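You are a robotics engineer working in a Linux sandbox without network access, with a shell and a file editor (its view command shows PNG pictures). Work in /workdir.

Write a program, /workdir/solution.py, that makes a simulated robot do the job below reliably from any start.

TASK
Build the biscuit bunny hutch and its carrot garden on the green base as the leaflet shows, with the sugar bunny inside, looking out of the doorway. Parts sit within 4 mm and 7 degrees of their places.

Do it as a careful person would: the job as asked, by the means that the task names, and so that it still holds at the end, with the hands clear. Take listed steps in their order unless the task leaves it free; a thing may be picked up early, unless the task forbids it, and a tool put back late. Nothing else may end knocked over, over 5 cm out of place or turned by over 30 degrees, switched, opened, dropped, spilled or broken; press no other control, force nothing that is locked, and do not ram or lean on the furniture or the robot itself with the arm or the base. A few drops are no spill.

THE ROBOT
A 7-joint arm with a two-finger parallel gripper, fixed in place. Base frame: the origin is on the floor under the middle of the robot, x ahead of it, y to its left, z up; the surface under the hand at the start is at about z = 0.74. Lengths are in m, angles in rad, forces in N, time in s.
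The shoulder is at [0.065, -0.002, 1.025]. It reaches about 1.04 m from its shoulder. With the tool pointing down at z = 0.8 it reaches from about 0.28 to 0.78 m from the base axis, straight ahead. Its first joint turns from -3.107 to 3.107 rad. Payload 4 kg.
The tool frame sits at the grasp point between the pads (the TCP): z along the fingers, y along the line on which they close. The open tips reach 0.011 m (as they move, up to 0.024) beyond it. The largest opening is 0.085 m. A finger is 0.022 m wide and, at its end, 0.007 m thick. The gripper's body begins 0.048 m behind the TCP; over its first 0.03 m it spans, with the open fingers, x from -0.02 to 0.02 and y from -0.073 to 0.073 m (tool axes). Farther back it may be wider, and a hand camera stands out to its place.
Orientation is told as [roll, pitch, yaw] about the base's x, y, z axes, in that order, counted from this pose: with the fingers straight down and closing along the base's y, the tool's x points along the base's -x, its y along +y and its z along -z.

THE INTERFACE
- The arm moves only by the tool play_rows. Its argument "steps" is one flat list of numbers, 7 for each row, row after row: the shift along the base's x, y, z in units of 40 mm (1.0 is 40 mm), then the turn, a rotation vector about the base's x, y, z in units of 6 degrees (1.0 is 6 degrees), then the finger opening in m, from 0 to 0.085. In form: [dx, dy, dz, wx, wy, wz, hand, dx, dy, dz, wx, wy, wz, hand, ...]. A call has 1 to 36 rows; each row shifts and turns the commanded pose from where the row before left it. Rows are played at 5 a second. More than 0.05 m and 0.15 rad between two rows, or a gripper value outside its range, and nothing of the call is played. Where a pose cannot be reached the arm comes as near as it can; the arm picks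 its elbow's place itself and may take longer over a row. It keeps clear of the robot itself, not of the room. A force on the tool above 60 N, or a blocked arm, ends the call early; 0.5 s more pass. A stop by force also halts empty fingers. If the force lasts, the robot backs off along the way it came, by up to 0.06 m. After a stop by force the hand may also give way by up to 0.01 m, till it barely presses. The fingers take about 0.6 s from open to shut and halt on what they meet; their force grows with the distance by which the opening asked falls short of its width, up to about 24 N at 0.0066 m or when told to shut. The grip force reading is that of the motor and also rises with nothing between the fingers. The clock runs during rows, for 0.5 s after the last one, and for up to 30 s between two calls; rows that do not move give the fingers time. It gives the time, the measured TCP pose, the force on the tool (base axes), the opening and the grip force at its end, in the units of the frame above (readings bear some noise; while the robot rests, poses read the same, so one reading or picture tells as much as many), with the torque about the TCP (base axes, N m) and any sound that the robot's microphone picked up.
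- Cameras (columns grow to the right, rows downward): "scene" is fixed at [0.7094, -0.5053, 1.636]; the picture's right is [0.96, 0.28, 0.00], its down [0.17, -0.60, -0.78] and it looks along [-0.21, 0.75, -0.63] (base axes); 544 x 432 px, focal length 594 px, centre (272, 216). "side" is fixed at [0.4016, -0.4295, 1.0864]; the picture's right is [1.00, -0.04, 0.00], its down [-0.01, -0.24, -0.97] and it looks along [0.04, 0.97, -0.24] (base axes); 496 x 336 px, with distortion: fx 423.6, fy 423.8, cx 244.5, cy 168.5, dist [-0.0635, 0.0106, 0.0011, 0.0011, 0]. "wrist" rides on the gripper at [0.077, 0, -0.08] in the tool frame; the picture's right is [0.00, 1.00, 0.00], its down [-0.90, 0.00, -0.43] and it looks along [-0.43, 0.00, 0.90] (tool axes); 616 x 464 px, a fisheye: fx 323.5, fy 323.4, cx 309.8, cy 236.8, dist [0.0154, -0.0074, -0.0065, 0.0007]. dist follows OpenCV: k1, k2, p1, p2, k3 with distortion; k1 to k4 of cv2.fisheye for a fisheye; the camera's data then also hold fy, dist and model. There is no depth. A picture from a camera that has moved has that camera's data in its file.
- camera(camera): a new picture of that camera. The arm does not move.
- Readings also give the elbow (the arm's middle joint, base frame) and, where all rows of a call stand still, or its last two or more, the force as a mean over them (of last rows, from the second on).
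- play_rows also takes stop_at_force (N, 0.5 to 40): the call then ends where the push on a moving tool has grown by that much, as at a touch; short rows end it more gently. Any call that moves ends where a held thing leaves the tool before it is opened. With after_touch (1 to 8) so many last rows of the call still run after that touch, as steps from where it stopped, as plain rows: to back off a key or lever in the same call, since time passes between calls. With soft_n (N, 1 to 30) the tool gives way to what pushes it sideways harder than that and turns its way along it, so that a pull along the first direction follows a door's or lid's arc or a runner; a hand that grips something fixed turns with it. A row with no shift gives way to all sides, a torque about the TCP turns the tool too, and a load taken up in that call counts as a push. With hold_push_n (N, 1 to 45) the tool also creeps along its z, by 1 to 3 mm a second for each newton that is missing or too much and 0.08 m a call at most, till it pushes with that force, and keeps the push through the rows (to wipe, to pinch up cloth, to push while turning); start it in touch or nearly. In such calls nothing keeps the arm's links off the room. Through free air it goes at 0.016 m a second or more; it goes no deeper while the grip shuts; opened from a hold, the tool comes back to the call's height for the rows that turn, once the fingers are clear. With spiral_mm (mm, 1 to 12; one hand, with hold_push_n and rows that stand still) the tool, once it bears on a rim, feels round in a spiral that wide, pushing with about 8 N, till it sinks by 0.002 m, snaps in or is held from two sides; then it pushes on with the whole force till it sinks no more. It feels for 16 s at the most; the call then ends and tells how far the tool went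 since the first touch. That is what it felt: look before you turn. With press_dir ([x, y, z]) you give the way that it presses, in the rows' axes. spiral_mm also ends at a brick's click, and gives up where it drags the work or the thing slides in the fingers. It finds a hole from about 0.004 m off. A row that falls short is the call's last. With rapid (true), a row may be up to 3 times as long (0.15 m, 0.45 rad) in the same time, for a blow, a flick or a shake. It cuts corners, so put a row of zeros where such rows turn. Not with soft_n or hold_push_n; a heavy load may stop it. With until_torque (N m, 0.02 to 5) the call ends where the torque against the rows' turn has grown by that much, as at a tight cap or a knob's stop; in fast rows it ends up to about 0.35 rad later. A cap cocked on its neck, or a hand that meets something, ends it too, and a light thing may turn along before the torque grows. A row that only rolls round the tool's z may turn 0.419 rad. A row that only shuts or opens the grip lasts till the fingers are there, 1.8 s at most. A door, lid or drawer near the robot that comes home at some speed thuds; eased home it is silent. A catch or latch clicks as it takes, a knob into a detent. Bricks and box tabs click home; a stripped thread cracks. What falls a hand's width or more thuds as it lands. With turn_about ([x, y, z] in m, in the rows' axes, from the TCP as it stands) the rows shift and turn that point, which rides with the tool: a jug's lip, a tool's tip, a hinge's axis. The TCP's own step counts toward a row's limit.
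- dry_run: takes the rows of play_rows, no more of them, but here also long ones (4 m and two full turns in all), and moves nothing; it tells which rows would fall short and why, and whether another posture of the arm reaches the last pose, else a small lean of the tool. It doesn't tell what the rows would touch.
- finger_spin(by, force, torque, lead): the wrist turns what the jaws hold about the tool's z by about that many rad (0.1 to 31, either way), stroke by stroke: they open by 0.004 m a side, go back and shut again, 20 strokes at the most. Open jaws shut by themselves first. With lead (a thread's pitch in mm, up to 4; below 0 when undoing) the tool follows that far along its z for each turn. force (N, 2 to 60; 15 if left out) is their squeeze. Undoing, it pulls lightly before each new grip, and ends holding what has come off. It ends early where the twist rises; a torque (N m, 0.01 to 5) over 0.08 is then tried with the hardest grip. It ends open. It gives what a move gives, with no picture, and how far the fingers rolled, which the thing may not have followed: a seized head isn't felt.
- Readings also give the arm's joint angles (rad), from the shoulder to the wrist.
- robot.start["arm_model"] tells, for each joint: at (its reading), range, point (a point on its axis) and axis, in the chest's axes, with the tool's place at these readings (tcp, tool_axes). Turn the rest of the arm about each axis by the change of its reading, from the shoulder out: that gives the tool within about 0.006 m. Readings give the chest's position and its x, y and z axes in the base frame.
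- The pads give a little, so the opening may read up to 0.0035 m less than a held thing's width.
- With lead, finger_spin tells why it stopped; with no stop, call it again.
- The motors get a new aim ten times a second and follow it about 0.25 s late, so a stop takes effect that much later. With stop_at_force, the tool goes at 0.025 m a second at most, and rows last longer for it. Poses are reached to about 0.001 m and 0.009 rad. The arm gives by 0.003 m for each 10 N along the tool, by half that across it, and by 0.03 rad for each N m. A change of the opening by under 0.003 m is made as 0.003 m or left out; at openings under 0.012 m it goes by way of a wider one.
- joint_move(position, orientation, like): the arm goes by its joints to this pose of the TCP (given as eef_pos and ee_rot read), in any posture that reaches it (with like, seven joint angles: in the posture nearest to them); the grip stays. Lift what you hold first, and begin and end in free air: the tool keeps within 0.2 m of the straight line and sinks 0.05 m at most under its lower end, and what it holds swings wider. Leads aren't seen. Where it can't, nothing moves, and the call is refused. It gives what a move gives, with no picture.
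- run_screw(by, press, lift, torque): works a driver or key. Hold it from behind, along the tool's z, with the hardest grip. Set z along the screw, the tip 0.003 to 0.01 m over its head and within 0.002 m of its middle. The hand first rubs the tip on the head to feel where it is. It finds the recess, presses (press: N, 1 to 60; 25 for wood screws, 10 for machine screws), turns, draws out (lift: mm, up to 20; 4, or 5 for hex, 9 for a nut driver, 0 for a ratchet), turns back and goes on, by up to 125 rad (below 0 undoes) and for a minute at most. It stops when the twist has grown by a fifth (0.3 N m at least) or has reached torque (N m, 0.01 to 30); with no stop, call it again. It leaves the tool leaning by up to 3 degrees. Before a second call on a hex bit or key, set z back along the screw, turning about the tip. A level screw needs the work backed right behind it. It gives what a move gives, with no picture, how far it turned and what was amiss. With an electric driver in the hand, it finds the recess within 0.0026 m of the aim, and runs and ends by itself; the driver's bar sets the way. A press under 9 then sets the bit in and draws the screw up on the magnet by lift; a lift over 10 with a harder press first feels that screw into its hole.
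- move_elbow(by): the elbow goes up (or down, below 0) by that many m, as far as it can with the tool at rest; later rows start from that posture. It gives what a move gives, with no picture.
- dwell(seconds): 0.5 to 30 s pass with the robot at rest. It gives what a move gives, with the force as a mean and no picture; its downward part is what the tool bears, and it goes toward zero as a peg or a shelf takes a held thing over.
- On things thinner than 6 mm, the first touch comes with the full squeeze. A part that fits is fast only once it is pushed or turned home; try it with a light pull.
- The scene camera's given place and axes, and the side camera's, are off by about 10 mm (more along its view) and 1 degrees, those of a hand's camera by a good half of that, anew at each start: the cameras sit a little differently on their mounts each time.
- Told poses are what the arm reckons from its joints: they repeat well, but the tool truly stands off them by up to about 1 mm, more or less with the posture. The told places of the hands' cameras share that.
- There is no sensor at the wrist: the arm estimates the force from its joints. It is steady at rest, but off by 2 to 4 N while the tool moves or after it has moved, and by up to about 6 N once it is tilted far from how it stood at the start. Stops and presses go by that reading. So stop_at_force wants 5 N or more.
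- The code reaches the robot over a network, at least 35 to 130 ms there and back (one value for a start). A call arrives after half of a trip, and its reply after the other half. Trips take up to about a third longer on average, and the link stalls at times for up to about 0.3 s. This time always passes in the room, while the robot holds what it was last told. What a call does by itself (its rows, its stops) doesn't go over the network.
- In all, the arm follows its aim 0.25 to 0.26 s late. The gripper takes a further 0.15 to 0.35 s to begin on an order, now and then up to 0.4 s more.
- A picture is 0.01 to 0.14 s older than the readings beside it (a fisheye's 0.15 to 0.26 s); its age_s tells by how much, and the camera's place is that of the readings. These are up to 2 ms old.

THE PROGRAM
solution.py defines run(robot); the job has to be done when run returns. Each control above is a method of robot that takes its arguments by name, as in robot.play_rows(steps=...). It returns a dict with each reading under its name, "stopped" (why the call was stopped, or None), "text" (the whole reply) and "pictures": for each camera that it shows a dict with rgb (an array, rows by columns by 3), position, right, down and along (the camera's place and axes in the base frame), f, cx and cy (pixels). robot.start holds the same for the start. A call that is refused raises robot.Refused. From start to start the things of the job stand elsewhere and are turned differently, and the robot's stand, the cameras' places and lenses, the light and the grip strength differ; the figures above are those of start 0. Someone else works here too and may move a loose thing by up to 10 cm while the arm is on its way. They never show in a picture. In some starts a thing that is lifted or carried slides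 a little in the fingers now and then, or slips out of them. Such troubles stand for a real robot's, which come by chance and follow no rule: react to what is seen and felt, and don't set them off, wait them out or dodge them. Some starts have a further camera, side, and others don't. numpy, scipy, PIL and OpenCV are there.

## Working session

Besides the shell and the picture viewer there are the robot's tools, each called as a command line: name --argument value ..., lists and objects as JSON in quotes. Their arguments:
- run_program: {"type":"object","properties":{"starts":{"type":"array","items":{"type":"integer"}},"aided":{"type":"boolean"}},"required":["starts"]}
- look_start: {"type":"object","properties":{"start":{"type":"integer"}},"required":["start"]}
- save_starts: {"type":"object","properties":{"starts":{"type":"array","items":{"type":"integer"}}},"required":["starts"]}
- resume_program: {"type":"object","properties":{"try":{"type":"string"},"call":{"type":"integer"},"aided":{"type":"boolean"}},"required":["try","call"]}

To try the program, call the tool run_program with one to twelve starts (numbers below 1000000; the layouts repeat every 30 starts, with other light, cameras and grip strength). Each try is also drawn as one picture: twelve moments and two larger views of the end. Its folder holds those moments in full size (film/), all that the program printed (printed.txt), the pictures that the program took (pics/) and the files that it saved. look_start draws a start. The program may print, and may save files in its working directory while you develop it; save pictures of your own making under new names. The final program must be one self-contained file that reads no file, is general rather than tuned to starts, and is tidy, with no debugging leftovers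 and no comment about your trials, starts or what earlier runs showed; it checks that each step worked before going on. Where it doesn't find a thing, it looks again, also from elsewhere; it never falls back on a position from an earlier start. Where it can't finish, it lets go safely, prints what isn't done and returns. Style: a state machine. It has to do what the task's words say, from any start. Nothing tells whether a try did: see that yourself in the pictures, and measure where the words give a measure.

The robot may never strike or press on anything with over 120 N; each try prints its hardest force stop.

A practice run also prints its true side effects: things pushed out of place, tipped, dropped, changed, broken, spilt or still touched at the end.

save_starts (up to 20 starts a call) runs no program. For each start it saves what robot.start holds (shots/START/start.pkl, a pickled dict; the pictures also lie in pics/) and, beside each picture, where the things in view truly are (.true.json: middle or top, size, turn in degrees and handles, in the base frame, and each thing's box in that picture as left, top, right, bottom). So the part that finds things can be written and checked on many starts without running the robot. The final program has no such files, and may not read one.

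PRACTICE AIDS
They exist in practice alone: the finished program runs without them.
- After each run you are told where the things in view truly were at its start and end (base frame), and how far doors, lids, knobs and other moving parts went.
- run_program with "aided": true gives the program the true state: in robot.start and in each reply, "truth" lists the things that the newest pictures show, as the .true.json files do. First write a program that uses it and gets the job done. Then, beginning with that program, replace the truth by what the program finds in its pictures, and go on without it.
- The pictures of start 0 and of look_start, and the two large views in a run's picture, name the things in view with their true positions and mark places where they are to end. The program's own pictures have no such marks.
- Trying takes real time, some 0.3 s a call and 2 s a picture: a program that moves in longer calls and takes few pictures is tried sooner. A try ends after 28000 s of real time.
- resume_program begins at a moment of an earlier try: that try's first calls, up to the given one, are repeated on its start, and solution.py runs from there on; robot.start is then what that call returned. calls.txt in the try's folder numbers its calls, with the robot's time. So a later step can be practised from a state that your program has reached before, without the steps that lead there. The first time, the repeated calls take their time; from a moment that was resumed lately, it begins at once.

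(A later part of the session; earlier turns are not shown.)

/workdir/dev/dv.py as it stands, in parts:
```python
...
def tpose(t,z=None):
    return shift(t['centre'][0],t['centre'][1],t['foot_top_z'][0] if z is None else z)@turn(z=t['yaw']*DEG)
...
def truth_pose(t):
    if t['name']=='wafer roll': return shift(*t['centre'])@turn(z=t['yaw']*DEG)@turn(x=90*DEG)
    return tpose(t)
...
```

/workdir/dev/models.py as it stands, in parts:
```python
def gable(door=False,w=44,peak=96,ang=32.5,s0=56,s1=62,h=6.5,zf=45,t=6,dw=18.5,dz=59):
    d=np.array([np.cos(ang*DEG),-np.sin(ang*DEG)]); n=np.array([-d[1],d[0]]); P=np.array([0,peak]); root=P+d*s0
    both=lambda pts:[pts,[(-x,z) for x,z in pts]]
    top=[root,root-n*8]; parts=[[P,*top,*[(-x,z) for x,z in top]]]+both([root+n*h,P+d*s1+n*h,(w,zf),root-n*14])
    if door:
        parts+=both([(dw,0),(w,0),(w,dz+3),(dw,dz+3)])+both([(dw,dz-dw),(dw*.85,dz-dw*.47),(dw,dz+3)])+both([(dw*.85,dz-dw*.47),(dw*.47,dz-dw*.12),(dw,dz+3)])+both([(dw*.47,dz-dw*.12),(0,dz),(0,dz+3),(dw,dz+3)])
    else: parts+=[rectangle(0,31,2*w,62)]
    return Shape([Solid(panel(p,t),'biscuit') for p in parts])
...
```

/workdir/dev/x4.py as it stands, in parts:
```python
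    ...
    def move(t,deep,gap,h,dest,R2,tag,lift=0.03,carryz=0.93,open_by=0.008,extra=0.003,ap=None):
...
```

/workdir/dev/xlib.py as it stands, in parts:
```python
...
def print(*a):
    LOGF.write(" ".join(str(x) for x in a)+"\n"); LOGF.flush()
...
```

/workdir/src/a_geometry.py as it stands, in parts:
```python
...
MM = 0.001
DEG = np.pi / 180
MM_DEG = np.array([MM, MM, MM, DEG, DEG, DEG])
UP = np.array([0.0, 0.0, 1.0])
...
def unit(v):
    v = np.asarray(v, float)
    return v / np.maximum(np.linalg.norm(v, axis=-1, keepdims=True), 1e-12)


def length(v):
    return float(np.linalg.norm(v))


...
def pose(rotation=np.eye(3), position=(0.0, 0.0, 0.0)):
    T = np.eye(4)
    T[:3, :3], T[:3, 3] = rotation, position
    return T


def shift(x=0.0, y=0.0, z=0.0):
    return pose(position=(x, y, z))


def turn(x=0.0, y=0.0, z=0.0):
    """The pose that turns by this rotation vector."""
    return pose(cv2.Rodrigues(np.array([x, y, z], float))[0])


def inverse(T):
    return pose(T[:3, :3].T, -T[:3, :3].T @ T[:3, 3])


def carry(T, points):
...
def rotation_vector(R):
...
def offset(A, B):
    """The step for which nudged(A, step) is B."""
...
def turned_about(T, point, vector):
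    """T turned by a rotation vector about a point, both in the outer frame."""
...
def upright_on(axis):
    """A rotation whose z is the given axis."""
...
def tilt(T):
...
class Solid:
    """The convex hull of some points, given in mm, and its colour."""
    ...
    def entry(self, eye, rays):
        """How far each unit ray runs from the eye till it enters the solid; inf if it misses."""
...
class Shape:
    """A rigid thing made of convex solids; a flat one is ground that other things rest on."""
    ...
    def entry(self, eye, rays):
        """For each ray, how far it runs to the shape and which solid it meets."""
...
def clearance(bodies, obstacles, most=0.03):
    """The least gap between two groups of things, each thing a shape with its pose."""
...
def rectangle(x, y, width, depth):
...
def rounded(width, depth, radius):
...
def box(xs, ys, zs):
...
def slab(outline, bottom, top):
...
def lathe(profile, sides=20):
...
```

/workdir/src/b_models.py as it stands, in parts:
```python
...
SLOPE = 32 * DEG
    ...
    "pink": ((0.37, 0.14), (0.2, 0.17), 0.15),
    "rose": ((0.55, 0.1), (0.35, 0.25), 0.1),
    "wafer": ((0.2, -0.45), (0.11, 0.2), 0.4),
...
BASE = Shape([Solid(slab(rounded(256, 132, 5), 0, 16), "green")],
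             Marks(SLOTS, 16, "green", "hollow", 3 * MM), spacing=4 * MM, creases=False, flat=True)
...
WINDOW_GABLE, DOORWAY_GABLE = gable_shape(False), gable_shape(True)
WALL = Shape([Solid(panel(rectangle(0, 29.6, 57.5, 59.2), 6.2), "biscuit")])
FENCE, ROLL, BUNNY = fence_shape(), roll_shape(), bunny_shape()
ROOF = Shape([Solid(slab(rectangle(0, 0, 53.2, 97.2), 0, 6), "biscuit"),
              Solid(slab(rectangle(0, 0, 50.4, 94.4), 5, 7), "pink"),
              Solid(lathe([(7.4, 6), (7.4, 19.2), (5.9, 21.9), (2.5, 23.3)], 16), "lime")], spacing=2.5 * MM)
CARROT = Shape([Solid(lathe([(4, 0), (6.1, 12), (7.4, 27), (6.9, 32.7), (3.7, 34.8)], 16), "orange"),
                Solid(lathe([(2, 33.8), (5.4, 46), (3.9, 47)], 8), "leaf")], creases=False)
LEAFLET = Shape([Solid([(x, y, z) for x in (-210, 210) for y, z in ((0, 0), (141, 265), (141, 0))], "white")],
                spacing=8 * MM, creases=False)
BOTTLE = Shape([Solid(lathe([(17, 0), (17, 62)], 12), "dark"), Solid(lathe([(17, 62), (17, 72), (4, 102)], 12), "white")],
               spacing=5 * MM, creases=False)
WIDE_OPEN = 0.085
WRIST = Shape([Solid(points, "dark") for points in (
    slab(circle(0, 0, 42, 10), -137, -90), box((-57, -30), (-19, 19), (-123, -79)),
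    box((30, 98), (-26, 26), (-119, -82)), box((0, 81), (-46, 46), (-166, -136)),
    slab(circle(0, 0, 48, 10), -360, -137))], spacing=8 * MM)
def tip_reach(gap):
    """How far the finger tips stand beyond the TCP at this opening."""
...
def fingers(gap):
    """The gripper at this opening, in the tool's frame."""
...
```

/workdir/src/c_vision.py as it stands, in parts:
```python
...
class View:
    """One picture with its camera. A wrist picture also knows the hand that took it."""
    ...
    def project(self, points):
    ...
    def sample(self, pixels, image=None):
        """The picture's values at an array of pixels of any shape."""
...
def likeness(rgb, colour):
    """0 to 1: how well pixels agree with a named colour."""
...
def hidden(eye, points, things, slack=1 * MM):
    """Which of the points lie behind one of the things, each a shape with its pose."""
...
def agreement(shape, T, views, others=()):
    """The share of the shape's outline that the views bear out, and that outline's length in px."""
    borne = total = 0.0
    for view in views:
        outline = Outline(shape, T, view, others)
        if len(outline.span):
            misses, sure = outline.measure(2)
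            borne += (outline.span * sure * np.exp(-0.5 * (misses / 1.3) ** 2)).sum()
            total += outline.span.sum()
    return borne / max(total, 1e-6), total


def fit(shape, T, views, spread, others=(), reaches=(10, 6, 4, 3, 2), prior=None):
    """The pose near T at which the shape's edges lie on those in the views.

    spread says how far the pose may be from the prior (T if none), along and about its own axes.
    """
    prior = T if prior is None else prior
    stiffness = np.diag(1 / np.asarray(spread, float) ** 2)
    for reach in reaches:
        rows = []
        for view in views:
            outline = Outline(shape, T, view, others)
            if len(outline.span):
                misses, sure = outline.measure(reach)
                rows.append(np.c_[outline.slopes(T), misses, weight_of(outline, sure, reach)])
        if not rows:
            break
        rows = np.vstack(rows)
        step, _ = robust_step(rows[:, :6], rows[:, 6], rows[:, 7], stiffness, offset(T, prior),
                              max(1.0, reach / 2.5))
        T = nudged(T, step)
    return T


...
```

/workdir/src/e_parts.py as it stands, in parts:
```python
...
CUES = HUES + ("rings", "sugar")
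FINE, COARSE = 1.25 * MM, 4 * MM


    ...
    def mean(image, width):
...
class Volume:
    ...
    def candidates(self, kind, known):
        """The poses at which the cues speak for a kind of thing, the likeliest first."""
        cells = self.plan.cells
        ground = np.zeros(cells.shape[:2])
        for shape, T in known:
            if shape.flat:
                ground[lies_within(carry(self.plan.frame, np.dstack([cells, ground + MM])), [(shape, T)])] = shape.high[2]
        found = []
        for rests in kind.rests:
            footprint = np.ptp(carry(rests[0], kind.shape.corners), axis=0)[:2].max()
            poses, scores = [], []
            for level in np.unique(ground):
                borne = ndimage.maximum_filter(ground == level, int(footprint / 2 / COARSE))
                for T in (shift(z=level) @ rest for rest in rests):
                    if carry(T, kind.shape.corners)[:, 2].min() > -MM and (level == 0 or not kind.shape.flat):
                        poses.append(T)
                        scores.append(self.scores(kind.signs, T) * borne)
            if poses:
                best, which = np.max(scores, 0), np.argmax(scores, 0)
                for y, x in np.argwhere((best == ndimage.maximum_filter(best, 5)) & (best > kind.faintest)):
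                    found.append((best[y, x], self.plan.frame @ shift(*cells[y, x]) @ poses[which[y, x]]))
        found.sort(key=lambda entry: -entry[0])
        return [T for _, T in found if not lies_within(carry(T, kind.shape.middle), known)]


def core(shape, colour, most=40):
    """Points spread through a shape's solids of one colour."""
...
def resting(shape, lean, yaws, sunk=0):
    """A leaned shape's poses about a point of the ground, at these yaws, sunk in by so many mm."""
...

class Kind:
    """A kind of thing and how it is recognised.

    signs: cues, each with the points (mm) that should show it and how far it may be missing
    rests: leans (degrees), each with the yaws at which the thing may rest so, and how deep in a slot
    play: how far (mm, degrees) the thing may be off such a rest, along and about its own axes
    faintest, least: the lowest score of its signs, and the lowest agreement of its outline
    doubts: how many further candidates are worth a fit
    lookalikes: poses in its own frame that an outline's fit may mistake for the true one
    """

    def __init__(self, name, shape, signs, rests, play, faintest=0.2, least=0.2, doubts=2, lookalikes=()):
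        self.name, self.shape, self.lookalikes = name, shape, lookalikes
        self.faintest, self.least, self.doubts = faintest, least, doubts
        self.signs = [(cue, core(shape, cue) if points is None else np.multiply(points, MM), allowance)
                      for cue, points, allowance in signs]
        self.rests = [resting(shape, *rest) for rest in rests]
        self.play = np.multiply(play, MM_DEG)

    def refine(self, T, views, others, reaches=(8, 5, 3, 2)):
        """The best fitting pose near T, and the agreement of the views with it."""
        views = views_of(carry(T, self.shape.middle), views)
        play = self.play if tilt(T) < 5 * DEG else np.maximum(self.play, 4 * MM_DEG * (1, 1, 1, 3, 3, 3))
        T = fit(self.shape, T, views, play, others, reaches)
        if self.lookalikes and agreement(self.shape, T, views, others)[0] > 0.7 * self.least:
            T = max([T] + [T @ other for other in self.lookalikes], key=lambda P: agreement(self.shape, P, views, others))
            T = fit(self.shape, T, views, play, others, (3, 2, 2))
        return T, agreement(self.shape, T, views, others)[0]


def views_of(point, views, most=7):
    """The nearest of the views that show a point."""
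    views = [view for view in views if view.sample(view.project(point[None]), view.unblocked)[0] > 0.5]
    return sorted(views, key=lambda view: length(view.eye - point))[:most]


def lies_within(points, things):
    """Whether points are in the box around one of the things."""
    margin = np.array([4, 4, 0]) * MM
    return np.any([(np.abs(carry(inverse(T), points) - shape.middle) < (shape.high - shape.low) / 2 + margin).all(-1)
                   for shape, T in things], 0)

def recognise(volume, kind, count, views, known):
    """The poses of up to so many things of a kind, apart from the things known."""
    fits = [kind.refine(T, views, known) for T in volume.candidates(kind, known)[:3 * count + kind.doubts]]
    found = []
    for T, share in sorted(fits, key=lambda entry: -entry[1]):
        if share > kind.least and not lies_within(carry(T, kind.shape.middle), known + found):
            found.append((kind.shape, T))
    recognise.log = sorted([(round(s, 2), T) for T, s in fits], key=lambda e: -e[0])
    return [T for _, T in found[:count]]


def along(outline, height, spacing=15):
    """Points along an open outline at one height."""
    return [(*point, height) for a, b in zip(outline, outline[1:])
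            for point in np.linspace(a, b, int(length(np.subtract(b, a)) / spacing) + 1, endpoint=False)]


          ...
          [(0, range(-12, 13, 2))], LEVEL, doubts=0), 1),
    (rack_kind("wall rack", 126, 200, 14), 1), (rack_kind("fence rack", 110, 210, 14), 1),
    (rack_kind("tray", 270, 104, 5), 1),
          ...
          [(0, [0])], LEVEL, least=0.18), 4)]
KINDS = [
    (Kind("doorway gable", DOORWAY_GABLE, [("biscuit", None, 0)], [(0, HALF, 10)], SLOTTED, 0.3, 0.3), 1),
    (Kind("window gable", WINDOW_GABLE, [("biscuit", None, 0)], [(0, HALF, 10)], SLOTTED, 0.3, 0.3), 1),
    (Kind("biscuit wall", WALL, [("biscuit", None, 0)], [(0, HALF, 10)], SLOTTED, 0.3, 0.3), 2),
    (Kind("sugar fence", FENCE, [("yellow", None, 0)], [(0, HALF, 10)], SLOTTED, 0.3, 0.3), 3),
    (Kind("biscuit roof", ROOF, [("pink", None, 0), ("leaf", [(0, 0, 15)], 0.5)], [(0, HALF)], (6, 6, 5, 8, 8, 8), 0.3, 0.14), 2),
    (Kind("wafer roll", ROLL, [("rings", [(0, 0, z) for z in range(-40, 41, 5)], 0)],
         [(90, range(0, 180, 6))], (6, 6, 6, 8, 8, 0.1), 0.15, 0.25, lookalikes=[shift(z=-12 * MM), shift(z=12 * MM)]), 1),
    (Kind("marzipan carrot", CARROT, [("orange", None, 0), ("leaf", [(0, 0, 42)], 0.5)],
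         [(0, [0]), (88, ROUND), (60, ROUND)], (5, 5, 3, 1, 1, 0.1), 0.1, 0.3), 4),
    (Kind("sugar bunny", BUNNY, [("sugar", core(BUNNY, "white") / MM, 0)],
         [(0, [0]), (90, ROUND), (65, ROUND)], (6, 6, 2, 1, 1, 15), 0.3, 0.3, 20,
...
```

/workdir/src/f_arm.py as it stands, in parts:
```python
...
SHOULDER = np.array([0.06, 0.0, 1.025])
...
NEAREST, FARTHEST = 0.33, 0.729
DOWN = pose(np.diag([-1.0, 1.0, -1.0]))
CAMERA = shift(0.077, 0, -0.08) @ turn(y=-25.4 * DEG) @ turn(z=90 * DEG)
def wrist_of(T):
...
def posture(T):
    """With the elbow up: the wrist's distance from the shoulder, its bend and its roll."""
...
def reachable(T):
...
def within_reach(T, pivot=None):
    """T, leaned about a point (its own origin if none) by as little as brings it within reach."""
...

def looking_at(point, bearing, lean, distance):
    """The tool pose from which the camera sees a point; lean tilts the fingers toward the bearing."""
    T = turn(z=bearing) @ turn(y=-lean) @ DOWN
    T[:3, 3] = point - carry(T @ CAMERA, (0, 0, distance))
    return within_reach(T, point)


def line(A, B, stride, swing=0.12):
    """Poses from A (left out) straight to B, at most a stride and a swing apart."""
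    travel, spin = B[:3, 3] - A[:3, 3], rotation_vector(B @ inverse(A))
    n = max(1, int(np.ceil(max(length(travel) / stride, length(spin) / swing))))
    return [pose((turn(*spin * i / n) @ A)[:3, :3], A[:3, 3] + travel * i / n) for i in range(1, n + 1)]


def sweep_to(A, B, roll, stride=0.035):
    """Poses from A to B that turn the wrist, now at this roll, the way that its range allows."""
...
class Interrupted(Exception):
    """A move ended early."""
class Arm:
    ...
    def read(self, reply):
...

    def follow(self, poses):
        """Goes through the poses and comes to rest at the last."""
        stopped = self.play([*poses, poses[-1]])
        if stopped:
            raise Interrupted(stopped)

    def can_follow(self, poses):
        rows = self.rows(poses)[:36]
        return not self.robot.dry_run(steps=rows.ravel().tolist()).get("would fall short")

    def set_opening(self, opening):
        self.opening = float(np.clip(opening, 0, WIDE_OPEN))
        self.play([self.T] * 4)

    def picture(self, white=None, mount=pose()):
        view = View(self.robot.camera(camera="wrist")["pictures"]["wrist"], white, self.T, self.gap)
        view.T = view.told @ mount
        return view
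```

```bash
cd /workdir && python - <<'E'
s=open('src/e_parts.py').read()
s=s[:s.index('KINDS = [')].rstrip('\n')+'\n'
s=s.replace('''        return [T for _, T in found if not lies_within(carry(T, kind.shape.middle), known)]''','''        return [(score, T) for score, T in found if not lies_within(carry(T, kind.shape.middle), known)]''').replace('speak for a kind of thing, the likeliest first."""','speak for a kind of thing, with their scores, the likeliest first."""')
a=s.index('class Kind:'); b=s.index('def views_of')
s=s[:a]+'''class Kind:
    """A kind of thing and how it is recognised.

    signs: cues, each with the points (mm) that should show it and how far it may be missing
    rests: leans (degrees), each with the yaws at which the thing may rest so, and how deep in a slot
    play: how far (mm, degrees) the thing may be off such a rest, along and about its own axes
    faintest, least: the lowest score of its signs, and the lowest agreement of its outline
    """

    def __init__(self, name, shape, count, signs, rests, play, faintest=0.2, least=0.2, grip=None):
        self.name, self.shape, self.count, self.grip = name, shape, count, grip
        self.faintest, self.least = faintest, least
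        self.signs = [(cue, core(shape, cue) if points is None else np.multiply(points, MM), allowance)
                      for cue, points, allowance in signs]
        self.rests = [resting(shape, *rest) for rest in rests]
        self.play = np.multiply(play, MM_DEG)

    def centre(self, T):
        return carry(T, self.shape.middle)

    def refine(self, T, views, others, play=None):
        """The best fitting pose near T, and the agreement of the views with it."""
        views = views_of(self.centre(T), views)
        if play is None:
            play = self.play if tilt(T) < 5 * DEG else np.maximum(self.play, LOOSE)
        fitted = fit(self.shape, T, views, play, others, (8, 5, 3, 2))
        better = self.second_guess(T, fitted, views, others)
        if better is not fitted:
            fitted = fit(self.shape, better, views, play / 2, others, (3, 2, 2))
        return fitted, agreement(self.shape, fitted, views, others)[0]

    def second_guess(self, start, fitted, views, others):
        """A better start, for kinds whose outline can mislead a fit."""
        return fitted


class RollKind(Kind):
    def second_guess(self, start, fitted, views, others):
        """The rings repeat, so a fit may be off by one."""
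        return max([fitted, fitted @ shift(z=-12 * MM), fitted @ shift(z=12 * MM)],
                   key=lambda T: agreement(self.shape, T, views, others))


class BunnyKind(Kind):
    def second_guess(self, start, fitted, views, others):
        """The outline is nearly round; the face tells the way that the bunny looks."""
        steps = np.arange(-4.5, 4.6, 1.5) * MM
        moves = np.array([shift(x, y) @ turn(z=yaw * DEG) for x in steps for y in steps for yaw in range(0, 360, 10)])
        poses = np.vstack([start @ moves, fitted @ moves])
        scores = face_evidence(poses, views)
        return poses[scores.argmax()] if scores.max() > 0.5 else fitted


def face_evidence(poses, views):
    """For each pose, how much the views show the bunny's pink ears and dark eyes where they should."""
    def shown(view, points, normal):
        pixels = view.project(np.einsum("nij,kj->nki", poses[:, :3, :3], np.multiply(points, MM)) + poses[:, None, :3, 3])
        facing = (unit(view.eye - poses[:, :3, 3]) * (poses[:, :3, :3] @ unit(normal))).sum(1)
        return view.sample(pixels), np.clip(2 * facing - 0.2, 0, 1) * view.sample(pixels[:, 0], view.unblocked)

    total = np.zeros(len(poses))
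    for view, x in itertools.product(views, (-4.3, 4.3)):
        rgb, weight = shown(view, [(x, -2.2, 39.5), (x, -2.2, 43), (x, -2.2, 46.5), (0, -12.2, 29)], (0, -1, 0.15))
        ear = likeness(rgb, "rose").mean(1)
        around = carry(turn(-0.3, 0, x / 9), [(0, 0, 0), (2.8, 0.4, 0), (-2.8, 0.4, 0), (0, 0.4, 2.8), (0, 0.4, -2.8)])
        rgb, sideways = shown(view, around + (x, -10.8, 32.1), (x / 9, -0.85, 0.3))
        light, fur = rgb.mean(-1), likeness(rgb[:, 1:], "white").mean(1)
        eye = np.clip(4 * (1 - light[:, 0] / (np.sort(light[:, 1:], 1)[:, 1] + 1e-3)), 0, 1)
        total += weight * (ear * fur - 0.15) + sideways * (eye * fur - 0.2) / 2
    return total


'''+s[b:]
a=s.index('def recognise('); b=s.index('def along(')
s=s[:a]+'''def recognise(volume, kind, count, views, known, crowd=()):
    """The poses of up to so many things of a kind, apart from the things known and clear of a crowd."""
    free = ((score, T) for score, T in volume.candidates(kind, known) if clearance([(kind.shape, T)], crowd, MM) > 0)
    fits = [(score, *kind.refine(T, views, known)) for score, T in itertools.islice(free, 3 * count + 2)]
    fits.sort(key=lambda entry: -entry[0] / 2 - entry[2])
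    recognise.log = [(round(a, 2), T, round(s, 2)) for s, T, a in fits]  #DEV
    found = []
    for _, T, share in fits:
        if share > kind.least and not lies_within(kind.centre(T), known + found):
            found.append((kind.shape, T))
    return [T for _, T in found[:count]]
'''
s=s.replace('FINE, COARSE = 1.25 * MM, 4 * MM','FINE, COARSE = 1.25 * MM, 4 * MM\nLOOSE = (4, 4, 4, 12, 12, 12) * MM_DEG')
open('src/e_parts.py','w').write(s)

s=open('src/b_models.py').read()
s=s.replace('"rose": ((0.55, 0.1), (0.35, 0.25), 0.1)','"rose": ((0.48, 0.08), (0.3, 0.17), 0.15)')
open('src/b_models.py','w').write(s)

s=open('src/c_vision.py').read()
s=s.replace('''    """The share of the shape's outline that the views bear out, and that outline's length in px."""''','''    """The share of the shape's outline that the views bear out, and that outline's length in px.

    A short outline counts for less, as it may agree by chance.
    """''').replace("return borne / max(total, 1e-6), total","return borne / (total + 25), total")
s=s.replace('''reaches=(10, 6, 4, 3, 2), prior=None):''','''reaches=(10, 6, 4, 3, 2), pivot=None):''').replace('''    spread says how far the pose may be from the prior (T if none), along and about its own axes.
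    """
    prior = T if prior is None else prior
    stiffness = np.diag(1 / np.asarray(spread, float) ** 2)
''','''    spread says how far it may be from T, along and about the axes of a pivot (its own if none).
    """
    prior = T
    lever = pose() if pivot is None else inverse(pivot) @ T
    lift = np.kron(np.eye(2), lever[:3, :3])
    lift[:3, 3:] = np.cross(lever[:3, 3], lever[:3, :3], axis=0)
    stiffness = lift.T @ np.diag(1 / np.asarray(spread, float) ** 2) @ lift
''')
open('src/c_vision.py','w').write(s)

s=open('src/f_arm.py').read()
a=s.index('def looking_at'); b=s.index('def line(')
s=s[:a]+'''def leaned(T, pivot):
    """T, leaned sideways about a point till it is just within reach; None if that takes too much."""
    axis = unit(np.cross(T[:3, 1], UP))
    for angle in sorted(np.arange(-10, 10.1, 0.25) * DEG, key=abs):
        leaning = turned_about(T, pivot, axis * angle)
        if length(wrist_of(leaning) - SHOULDER) <= FARTHEST:
            return leaning
    return None


def raised(T, height):
    return shift(z=height) @ T


def looking_at(point, ray, bearing, distance):
    """The tool pose, turned toward a bearing, whose camera sees a point along a ray."""
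    T = turn(z=bearing) @ DOWN
    T = turn(*rotation_vector(T @ CAMERA @ upright_on(ray @ (T @ CAMERA)[:3, :3]) @ inverse(T @ CAMERA))) @ T
    T[:3, 3] = point - carry(T @ CAMERA, (0, 0, distance))
    return within_reach(T, point)


def ray_toward(bearing, slant):
    """The direction that is slanted from straight down toward a bearing."""
    return np.array([np.sin(slant) * np.cos(bearing), np.sin(slant) * np.sin(bearing), -np.cos(slant)])


'''+s[b:]
s=s[:s.index('    def follow(')]+'''    def follow(self, poses):
        """Goes through the poses and comes to rest at the last."""
        stopped = self.play([*poses, poses[-1]])
        if stopped or not self.is_at(poses[-1], 6 * MM, 3 * DEG):
            raise Interrupted(stopped or "the arm fell short")

    def is_at(self, T, distance, angle):
        miss = offset(self.T, T)
        return length(miss[:3]) < distance and length(miss[3:]) < angle

    def settle(self, T):
        """Goes straight to a pose nearby, as exactly as the arm can."""
        for _ in range(3):
            if not self.is_at(T, 0.35 * MM, 0.25 * DEG):
                self.follow(line(self.T, T, 15 * MM))

    def feel(self, poses, force):
        """Goes slowly through the poses; tells whether a touch ended the move."""
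        return bool(self.play(poses, stop_at_force=force))

    def set_opening(self, opening):
        self.opening = float(np.clip(opening, 0, WIDE_OPEN))
        self.play([self.T] * 4)

    def picture(self, white=None, mount=pose()):
        view = View(self.robot.camera(camera="wrist")["pictures"]["wrist"], white, self.T, self.gap)
        view.T = view.told @ mount
        return view
'''
open('src/f_arm.py','w').write(s)
E
cat > src/g_kit.py <<'E'


# ---------------------------------------------------------------------------------------------
# The parts, how they are held, and where the leaflet puts them
# ---------------------------------------------------------------------------------------------

class Grip:
    """How a part is held (mm, degrees).

    The pads close on a point of the part's z axis, from any of the spins about that axis and with
    the fingers at any of the pitches. Their tips reach beyond that point by one of the depths.
    The opening asked lies under the part's width by the squeeze: brittle parts get little.
    Twins are the turns after which the part looks the same.
    """

    def __init__(self, height, width, squeeze, depths, pitches, spins, twins):
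        self.point, self.width, self.squeeze = np.array([0, 0, height * MM]), width * MM, squeeze * MM
        self.depths, self.pitches, self.spins, self.twins = depths, pitches, spins, twins

    def grasps(self):
        """Tool poses in the part's frame, each with a cost."""
        for (spin, cost), pitch, depth in itertools.product(self.spins, self.pitches, self.depths):
            cost += abs(abs(pitch) - self.pitches[0]) / 120 + (self.depths[0] - depth) / 15
            yield cost, (shift(*self.point) @ turn(z=spin * DEG) @ turn(y=pitch * DEG) @ DOWN
                         @ shift(z=depth * MM - tip_reach(self.width)))


HALF, ROUND = range(0, 180, 10), range(0, 360, 15)
LEVEL, SLOTTED = (8, 8, 0.5, 0.2, 0.2, 3), (6, 6, 1, 8, 1, 8)
PITCHES = (0, -10, 10, -20, 20, -30, 30, -40, 40, -50, 50)
BOTH_SIDES = ((0, 0), (180, 0))
HALF_TURNS = [pose(), turn(z=np.pi)]
ALL_TURNS = [turn(z=spin * DEG) for spin in ROUND]


def panel_kind(name, shape, count, height, depth, width):
    return Kind(name, shape, count, [(shape.colours[0], None, 0)], [(0, HALF, 10)], SLOTTED, 0.3, 0.28,
                Grip(height, width, 4, (depth, depth - 3), PITCHES, BOTH_SIDES, HALF_TURNS))


DOORWAY_GABLES = panel_kind("doorway gable", DOORWAY_GABLE, 1, 80, 10, 6.5)
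WINDOW_GABLES = panel_kind("window gable", WINDOW_GABLE, 1, 80, 10, 6.5)
WALLS = panel_kind("biscuit wall", WALL, 2, 50, 10, 6.5)
FENCES = panel_kind("sugar fence", FENCE, 3, 27, 7, 7)
ROOFS = Kind("biscuit roof", ROOF, 2, [("pink", None, 0), ("leaf", [(0, 0, 15)], 0.5)], [(0, HALF)],
             (6, 6, 5, 8, 8, 8), 0.3, 0.13,
             Grip(15, 14.7, 3, (6, 4, 2), PITCHES[:5], [(spin, (spin % 90 > 0) / 5) for spin in ROUND], HALF_TURNS))
ROLLS = RollKind("wafer roll", ROLL, 1, [("rings", [(0, 0, z) for z in range(-40, 41, 5)], 0)],
                 [(90, range(0, 180, 6))], (6, 6, 6, 8, 8, 1), 0.15, 0.25,
                 Grip(0, 12.4, 2.6, (3, 2), (90, 80, 100, 70, 110), [(0, 0)],
                      [spin @ flip for spin in ALL_TURNS for flip in (pose(), turn(x=np.pi))]))
CARROTS = Kind("marzipan carrot", CARROT, 4, [("orange", None, 0), ("leaf", [(0, 0, 42)], 0.5)],
               [(0, [0]), (88, ROUND), (60, ROUND)], (5, 5, 3, 1, 1, 0.1), 0.1, 0.28,
               Grip(28, 14.8, 3, (6, 3, 0, -2), PITCHES, [(0, 0)], ALL_TURNS))
BUNNIES = BunnyKind("sugar bunny", BUNNY, 1, [("sugar", core(BUNNY, "white") / MM, 0)],
                    [(0, [0]), (90, ROUND), (65, ROUND)], (6, 6, 2, 1, 1, 15), 0.3, 0.13,
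                    Grip(11, 26.3, 3, (3.5, 2), PITCHES,
                         [(spin, np.cos(spin * DEG) ** 4 + (spin > 180) / 4) for spin in ROUND], [pose()]))
PART_KINDS = [DOORWAY_GABLES, WINDOW_GABLES, WALLS, FENCES, ROOFS, ROLLS, CARROTS, BUNNIES]


def along(outline, height, spacing=15):
    """Points along an open outline at one height."""
    return [(*point, height) for a, b in zip(outline, outline[1:])
            for point in np.linspace(a, b, int(length(np.subtract(b, a)) / spacing) + 1, endpoint=False)]


def rack_kind(name, width, depth, height):
    shape = Shape([Solid(slab(rounded(width, depth, 4), 0, height), "white")], spacing=5 * MM, flat=True)
    inner, outer = (rectangle(0, 0, width + more, depth + more) for more in (-10, 16))
    signs = [("white", along(inner + inner[:1], height), 0), ("wood", along(outer + outer[:1], height), 0.2)]
    return Kind(name, shape, 1, signs, [(0, range(0, 180, 3))], LEVEL)


FIXTURE_KINDS = [
    Kind("leaflet", LEAFLET, 1, [("white", along([(-204, 4), (204, 4)], 7), 0),
                                 ("wood", along([(-222, 40), (-222, -9), (222, -9), (222, 40)], 0), 0)],
         [(0, range(-12, 13, 2))], LEVEL),
    rack_kind("wall rack", 126, 200, 14), rack_kind("fence rack", 110, 210, 14), rack_kind("tray", 270, 104, 5),
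    Kind("bottle", BOTTLE, 4, [("sugar", lathe([(12, 68), (0, 88)], 8), 0), ("wood", lathe([(26, 72)], 12), 0.3)],
         [(0, [0])], LEVEL, least=0.17)]


class Part:
    """A part that has been found, and the place that it has been put in, if any."""

    def __init__(self, kind, T):
        self.kind, self.T, self.place = kind, T, None

    @property
    def thing(self):
        return self.kind.shape, self.T

    @property
    def centre(self):
        return self.kind.centre(self.T)


class Place:
    """Where a part belongs in the base's frame, and how deep (mm) it sits there; 0 if it lies on the hutch."""

    def __init__(self, name, kind, position, depth, rotation=pose()):
        self.name, self.kind, self.depth = name, kind, depth * MM
        self.T = shift(*np.multiply(position, MM)) @ rotation


ACROSS = turn(z=90 * DEG)
STEPS = [
    [Place("the bunny", BUNNIES, (-60, -5, 10), 6)],
    [Place("the window gable", WINDOW_GABLES, (-60, 37, 4), 12)],
    [Place("a side wall", WALLS, (x, 0, 4), 12, ACROSS) for x in (-99, -21)],
    [Place("the doorway gable", DOORWAY_GABLES, (-60, -37, 4), 12)],
    [Place("a roof", ROOFS, (-60 + 24.4 * side, 0, 85.3), 0, turn(y=side * SLOPE)) for side in (-1, 1)],
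    [Place("the wafer roll", ROLLS, (-60, 0, 108.3), 0, turn(x=90 * DEG) @ ACROSS)],
    [Place("a carrot", CARROTS, (x, y, 4), 12) for x in (40, 80) for y in (19, -19)],
    [Place("a fence", FENCES, (62, 50, 4), 12), Place("a fence", FENCES, (112, 0, 4), 12, ACROSS),
     Place("a fence", FENCES, (62, -50, 4), 12)],
]
PLACES = [place for step in STEPS for place in step]


def block(xs, ys, zs, flat=False):
    return Shape([Solid(box(xs, ys, zs), "wood")], spacing=0.1, flat=flat)


WORK_AREA = (-0.44, -0.28), (0.56, 0.25)
TABLE_TOP = block((-600, 800), (-400, 400), (-100, 0), flat=True)
OUT_OF_BOUNDS = [(block((-700, -455), (-400, 400), (0, 800)), pose()), (block((-600, 800), (255, 500), (0, 800)), pose()),
                 (LEAFLET, shift(0.65, 0.075))]
UNSEEN = [(block((-400, 600), (-260, 250), (0, 100)), pose()), (LEAFLET, shift(-0.05, 0.08)), (LEAFLET, shift(0.07, 0.08))]


class Scene:
    """What is known of the table: the base, the things around it, and the parts."""

    def __init__(self, base):
        self.base, self.fixtures, self.parts = base, [], []

    def things(self, without=None):
        return [(BASE, self.base), *self.fixtures] + [part.thing for part in self.parts if part is not without]

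    def on_base(self, things):
        return [(shape, self.base @ T) for shape, T in things]

    def obstacles(self, without=None):
        """All that the hand keeps clear of; before the first survey, all room that things may take up."""
        unseen = [] if self.fixtures else UNSEEN
        return self.things(without) + self.on_base([(TABLE_TOP, pose()), *OUT_OF_BOUNDS, *unseen])

    def part_at(self, place):
        return next((part for part in self.parts if part.place is place), None)

    def goal(self, place):
        """The pose for a place. What lies on the hutch goes by where the gables stand in their slots."""
        gables = [self.part_at(step[0]) for step in (STEPS[1], STEPS[3])]
        if place.depth or None in gables:
            return self.base @ place.T
        back, front = (carry(inverse(self.base @ gable.place.T) @ gable.T, (0, 0, 0.07))[0] for gable in gables)
        ridge = (-60 * MM, 0, 0)
        return self.base @ shift((back + front) / 2) @ turned_about(place.T, ridge, UP * (front - back) / (74 * MM))

    def error(self, part, place):
        """How far a part's middle is from a place, and by how much it is turned from it."""
        goal, twins = self.base @ place.T, part.kind.grip.twins
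        angle = min(length(offset(goal @ twin, part.T)[3:]) for twin in twins)
        if len(twins) > 2:
            angle = min(tilt(inverse(goal @ twin) @ part.T) for twin in twins)
        return length(part.centre - part.kind.centre(goal)), angle
E
cat > src/h_planner.py <<'E'


# ---------------------------------------------------------------------------------------------
# Planning: grasps, ways and points of view
# ---------------------------------------------------------------------------------------------

APPROACH_ROOM, RELEASE_ROOM = 14 * MM, 8 * MM


def strain(T):
    """A cost for how awkwardly the arm holds a pose."""
    span, bend, roll = posture(T)
    slant = np.pi - tilt(T)
    return (slant / 2 + slant ** 2 + 2 * max(0, abs(roll) - 2.4) + 4 * max(0, 0.25 - abs(bend))
            + 15 * max(0, span - 0.715, 0.35 - span))


class Stance:
    """How the hand stands at a part that has pose T, if it can.

    held: the tool while it holds the part. At the end of the arm's reach it leans about the part's foot.
    loose: the tool with the part free between the fingers; it leans about the finger tips instead.
    clear: the tool drawn back till the tips are past the part.
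    """

    def __init__(self, kind, T, grasp, cost=0.0):
        self.kind, self.T, self.grasp, self.cost = kind, T, grasp, np.inf
        self.held = self.loose = ideal = T @ grasp
        if ideal[2, 2] > -0.5:
            return
        tips = carry(ideal, (0, 0, tip_reach(kind.grip.width)))
        if not reachable(ideal):
            self.held, self.loose = leaned(ideal, T[:3, 3]), leaned(ideal, tips)
            if self.held is None or self.loose is None or not reachable(self.held):
                return
        back = ((tips - carry(T, kind.shape.corners)) @ ideal[:3, 2]).max() + 15 * MM
        self.clear = within_reach(self.loose @ shift(z=-np.clip(back, 45 * MM, 65 * MM)))
        self.lean = length(offset(ideal, self.held)[3:])
        if reachable(self.clear):
            self.cost = cost + strain(self.held) + 9 * self.lean

    def lifted(self, height):
        """The tool with the part raised straight up."""
        return within_reach(raised(self.held, height), self.T[:3, 3] + height * UP)

    def crowding(self, opening, obstacles):
        """A cost for how near the hand comes to other things; inf if it would touch one."""
        poses = [self.loose, *line(self.loose, self.clear, 25 * MM), self.lifted(20 * MM)]
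        ground, others = ([thing for thing in obstacles if thing[0].flat == flat] for flat in (True, False))
        cost = 0.0
        for shape, things, least, ample in ((fingers(opening), ground, 0.7 * MM, 3 * MM),
                                            (fingers(opening), others, 0.7 * MM, 8 * MM),
                                            (WRIST, obstacles + [(self.kind.shape, self.T)], 6 * MM, 20 * MM)):
            gap = clearance([(shape, T) for T in poses], things, ample)
            if gap < least:
                return np.inf
            cost += (1 - gap / ample) ** 2
        return cost


def best_stance(stances, openings, obstacles, limit=np.inf):
    """The cheapest of the stances, with the opening that it takes; None if none is under the limit."""
    best = None
    for stance in sorted(stances, key=lambda stance: stance.cost):
        for rank, opening in enumerate(openings):
            cost = stance.cost + rank / 3
            if cost < limit:
                cost += stance.crowding(opening, obstacles)
                if cost < limit:
                    best, limit, stance.opening, stance.total = stance, cost, opening, cost
    return best


def pick_stance(scene, part, grasp, limit=np.inf):
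    kind, T = part.kind, part.T
    if len(kind.grip.twins) > 2 and tilt(T) > 10 * DEG:
        T = T @ turn(z=np.arctan2(T[2, 1], T[2, 0]))
    openings = [kind.grip.width + room for room in (APPROACH_ROOM, RELEASE_ROOM)]
    return best_stance([Stance(kind, T @ twin, grasp) for twin in kind.grip.twins], openings, scene.obstacles(part), limit)


def put_stance(scene, part, place, grasp, limit=np.inf):
    """Where the fingers need the room, a round part is let go a little high. The bunny may be
    set down looking the wrong way, to be turned with a second grasp."""
    kind, goal = part.kind, scene.goal(place)
    drops = (0, 2, 4) if kind in (BUNNIES, CARROTS) else (0,)
    turns = [(0, twin) for twin in kind.grip.twins] + [(4, spin) for spin in ALL_TURNS[1:] if kind is BUNNIES]
    stances = [Stance(kind, raised(goal, drop * MM) @ twin, grasp, cost + drop / 5) for drop in drops for cost, twin in turns]
    return best_stance(stances, [kind.grip.width + RELEASE_ROOM], scene.obstacles(part), limit)


def plan_transfer(scene, part, place):
    """The stances in which a part is best picked up and put in a place; None if there are none."""
    best, limit = None, np.inf
    hand = fingers(part.kind.grip.width + RELEASE_ROOM)
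    for cost, grasp in sorted(part.kind.grip.grasps(), key=lambda entry: entry[0]):
        if cost < limit and clearance([(hand, grasp)], [(part.kind.shape, pose())], 2 * MM) > 1.2 * MM:
            pick = pick_stance(scene, part, grasp, limit - cost)
            put = pick and put_stance(scene, part, place, grasp, limit - cost - pick.total)
            if put:
                best, limit = (pick, put), cost + pick.total + put.total
    return best


def plan_way(start, roll, goal, shapes, obstacles):
    """Poses from start to goal along which the shapes (each with its pose on the tool) keep clear."""
    def gap(poses):
        return clearance([(shape, T @ mount) for T in poses for shape, mount in shapes], obstacles, 0.02)

    ample = min(0.018, gap([start]) - MM, gap([goal]) - MM)
    top, best = max(start[2, 3], goal[2, 3]), (0.0, None)
    for rise, inward in itertools.product((0, 0.03, 0.06, 0.1, 0.15, 0.2), (0, 0.07)):
        A, B = (within_reach(shift(*-inward * unit([*T[:2, 3], 0]) + UP * (top + rise - T[2, 3])) @ T) for T in (start, goal))
        up, down = line(start, A, 0.025), line(B, goal, 0.025)
        across = [within_reach(T) for T in sweep_to(A, B, roll)]
        way = up + across + down
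        if all(abs(posture(T)[1]) < 2.05 for T in way):
            halves = [line(P, Q, 0.015, 0.07) for P, Q in zip(way, way[1:])]
            room = min(gap(across) - 0.018, gap(itertools.chain(*halves)) - ample)
            if room >= 0:
                return way
            best = max(best, (gap(itertools.chain(*halves)), way), key=lambda entry: entry[0])
    return best[1]


def plan_view(scene, point, bearing, roll):
    """A tool pose that sees a point closely, looking toward about this bearing; None if there is none."""
    options = []
    for turned, slant, distance, facing in itertools.product((0, -25, 25), (40, 25), (0.17, 0.22, 0.28), range(0, 360, 30)):
        T = looking_at(point, ray_toward(bearing + turned * DEG, slant * DEG), bearing + facing * DEG, distance)
        if reachable(T):
            cost = strain(T) + abs(posture(T)[2] - roll) / 6 + abs(turned) / 60 + (40 - slant) / 40 + 6 * distance
            options.append((cost, T))
    obstacles = scene.obstacles()
    return next((T for _, T in sorted(options, key=lambda option: option[0])
                 if clearance([(fingers(WIDE_OPEN), T), (WRIST, T)], obstacles, 0.02) > 0.018
                 and not hidden((T @ CAMERA)[:3, 3], point[None], scene.fixtures).any()), None)
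E
cat > dev/t30.py <<'E'
exec(open('/workdir/dev/dv.py').read())
sys.path.insert(0,'/workdir'); from tools_truth import truth as TR
KD={k.name:k for k in PART_KINDS}
def truth_scene(i):
    tr=TR(i); B=tpose([t for t in tr if t['name']=='garden base'][0]); sc=Scene(B)
    for t in tr:
        if t['name'] in KD:
            T=truth_pose(t); k=KD[t['name']]
            if t['tilt']>20:
                T=shift(*t['centre'])@turn(z=(t['yaw'])*DEG)@turn(x=t['tilt']*DEG)@shift(*-k.shape.middle)
            sc.parts.append(Part(k,T))
    g=[p for p in sc.parts if p.kind is WINDOW_GABLES][0].T; f=[p for p in sc.parts if p.kind is FENCES][0].T
    sc.fixtures=[(LEAFLET,B@shift(.01,.09)),(FIXTURE_KINDS[1].shape,g@shift(0,-.075,-.004)),(FIXTURE_KINDS[2].shape,f@shift(0,-.083,-.004)),(FIXTURE_KINDS[3].shape,B@shift(0,-.148,0))]+[(BOTTLE,B@shift(u,v)) for u,v in((.443,.026),(.443,-.093))]
    return sc
if __name__=='__main__':
  for i in map(int,sys.argv[1:]) if sys.argv[1:] else range(30):
    sc=truth_scene(i); s='%2d '%i; t0=time.time()
    for pl in PLACES:
        p=[p for p in sc.parts if p.kind is pl.kind and not p.place][0]; r=plan_transfer(sc,p,pl)
        if r is None: s+='%s:NONE '%pl.kind.name[-4:]
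        else:
            a,b=r; s+='%s:%.1f'%(pl.kind.name[-4:],a.total+b.total)+''.join('%s%d'%(c,x/DEG+.5) for c,x in(('t',np.pi-tilt(a.held)),('l',a.lean),('L',b.lean)) if x>.5*DEG)+' ' if a.total+b.total>1.6 or a.lean or b.lean else ''
        p.T=sc.goal(pl); p.place=pl
    print(s,'%.0fs'%(time.time()-t0),flush=True)
E
python dev/t30.py 0 1 2
```

```text
 0 unny:6.0t33 wall:2.0t30  9s
 1 able:2.1t21l7 wall:1.7t11l5  4s
 2 wall:2.0t20l1 rrot:NONE ence:0.4  3s
```

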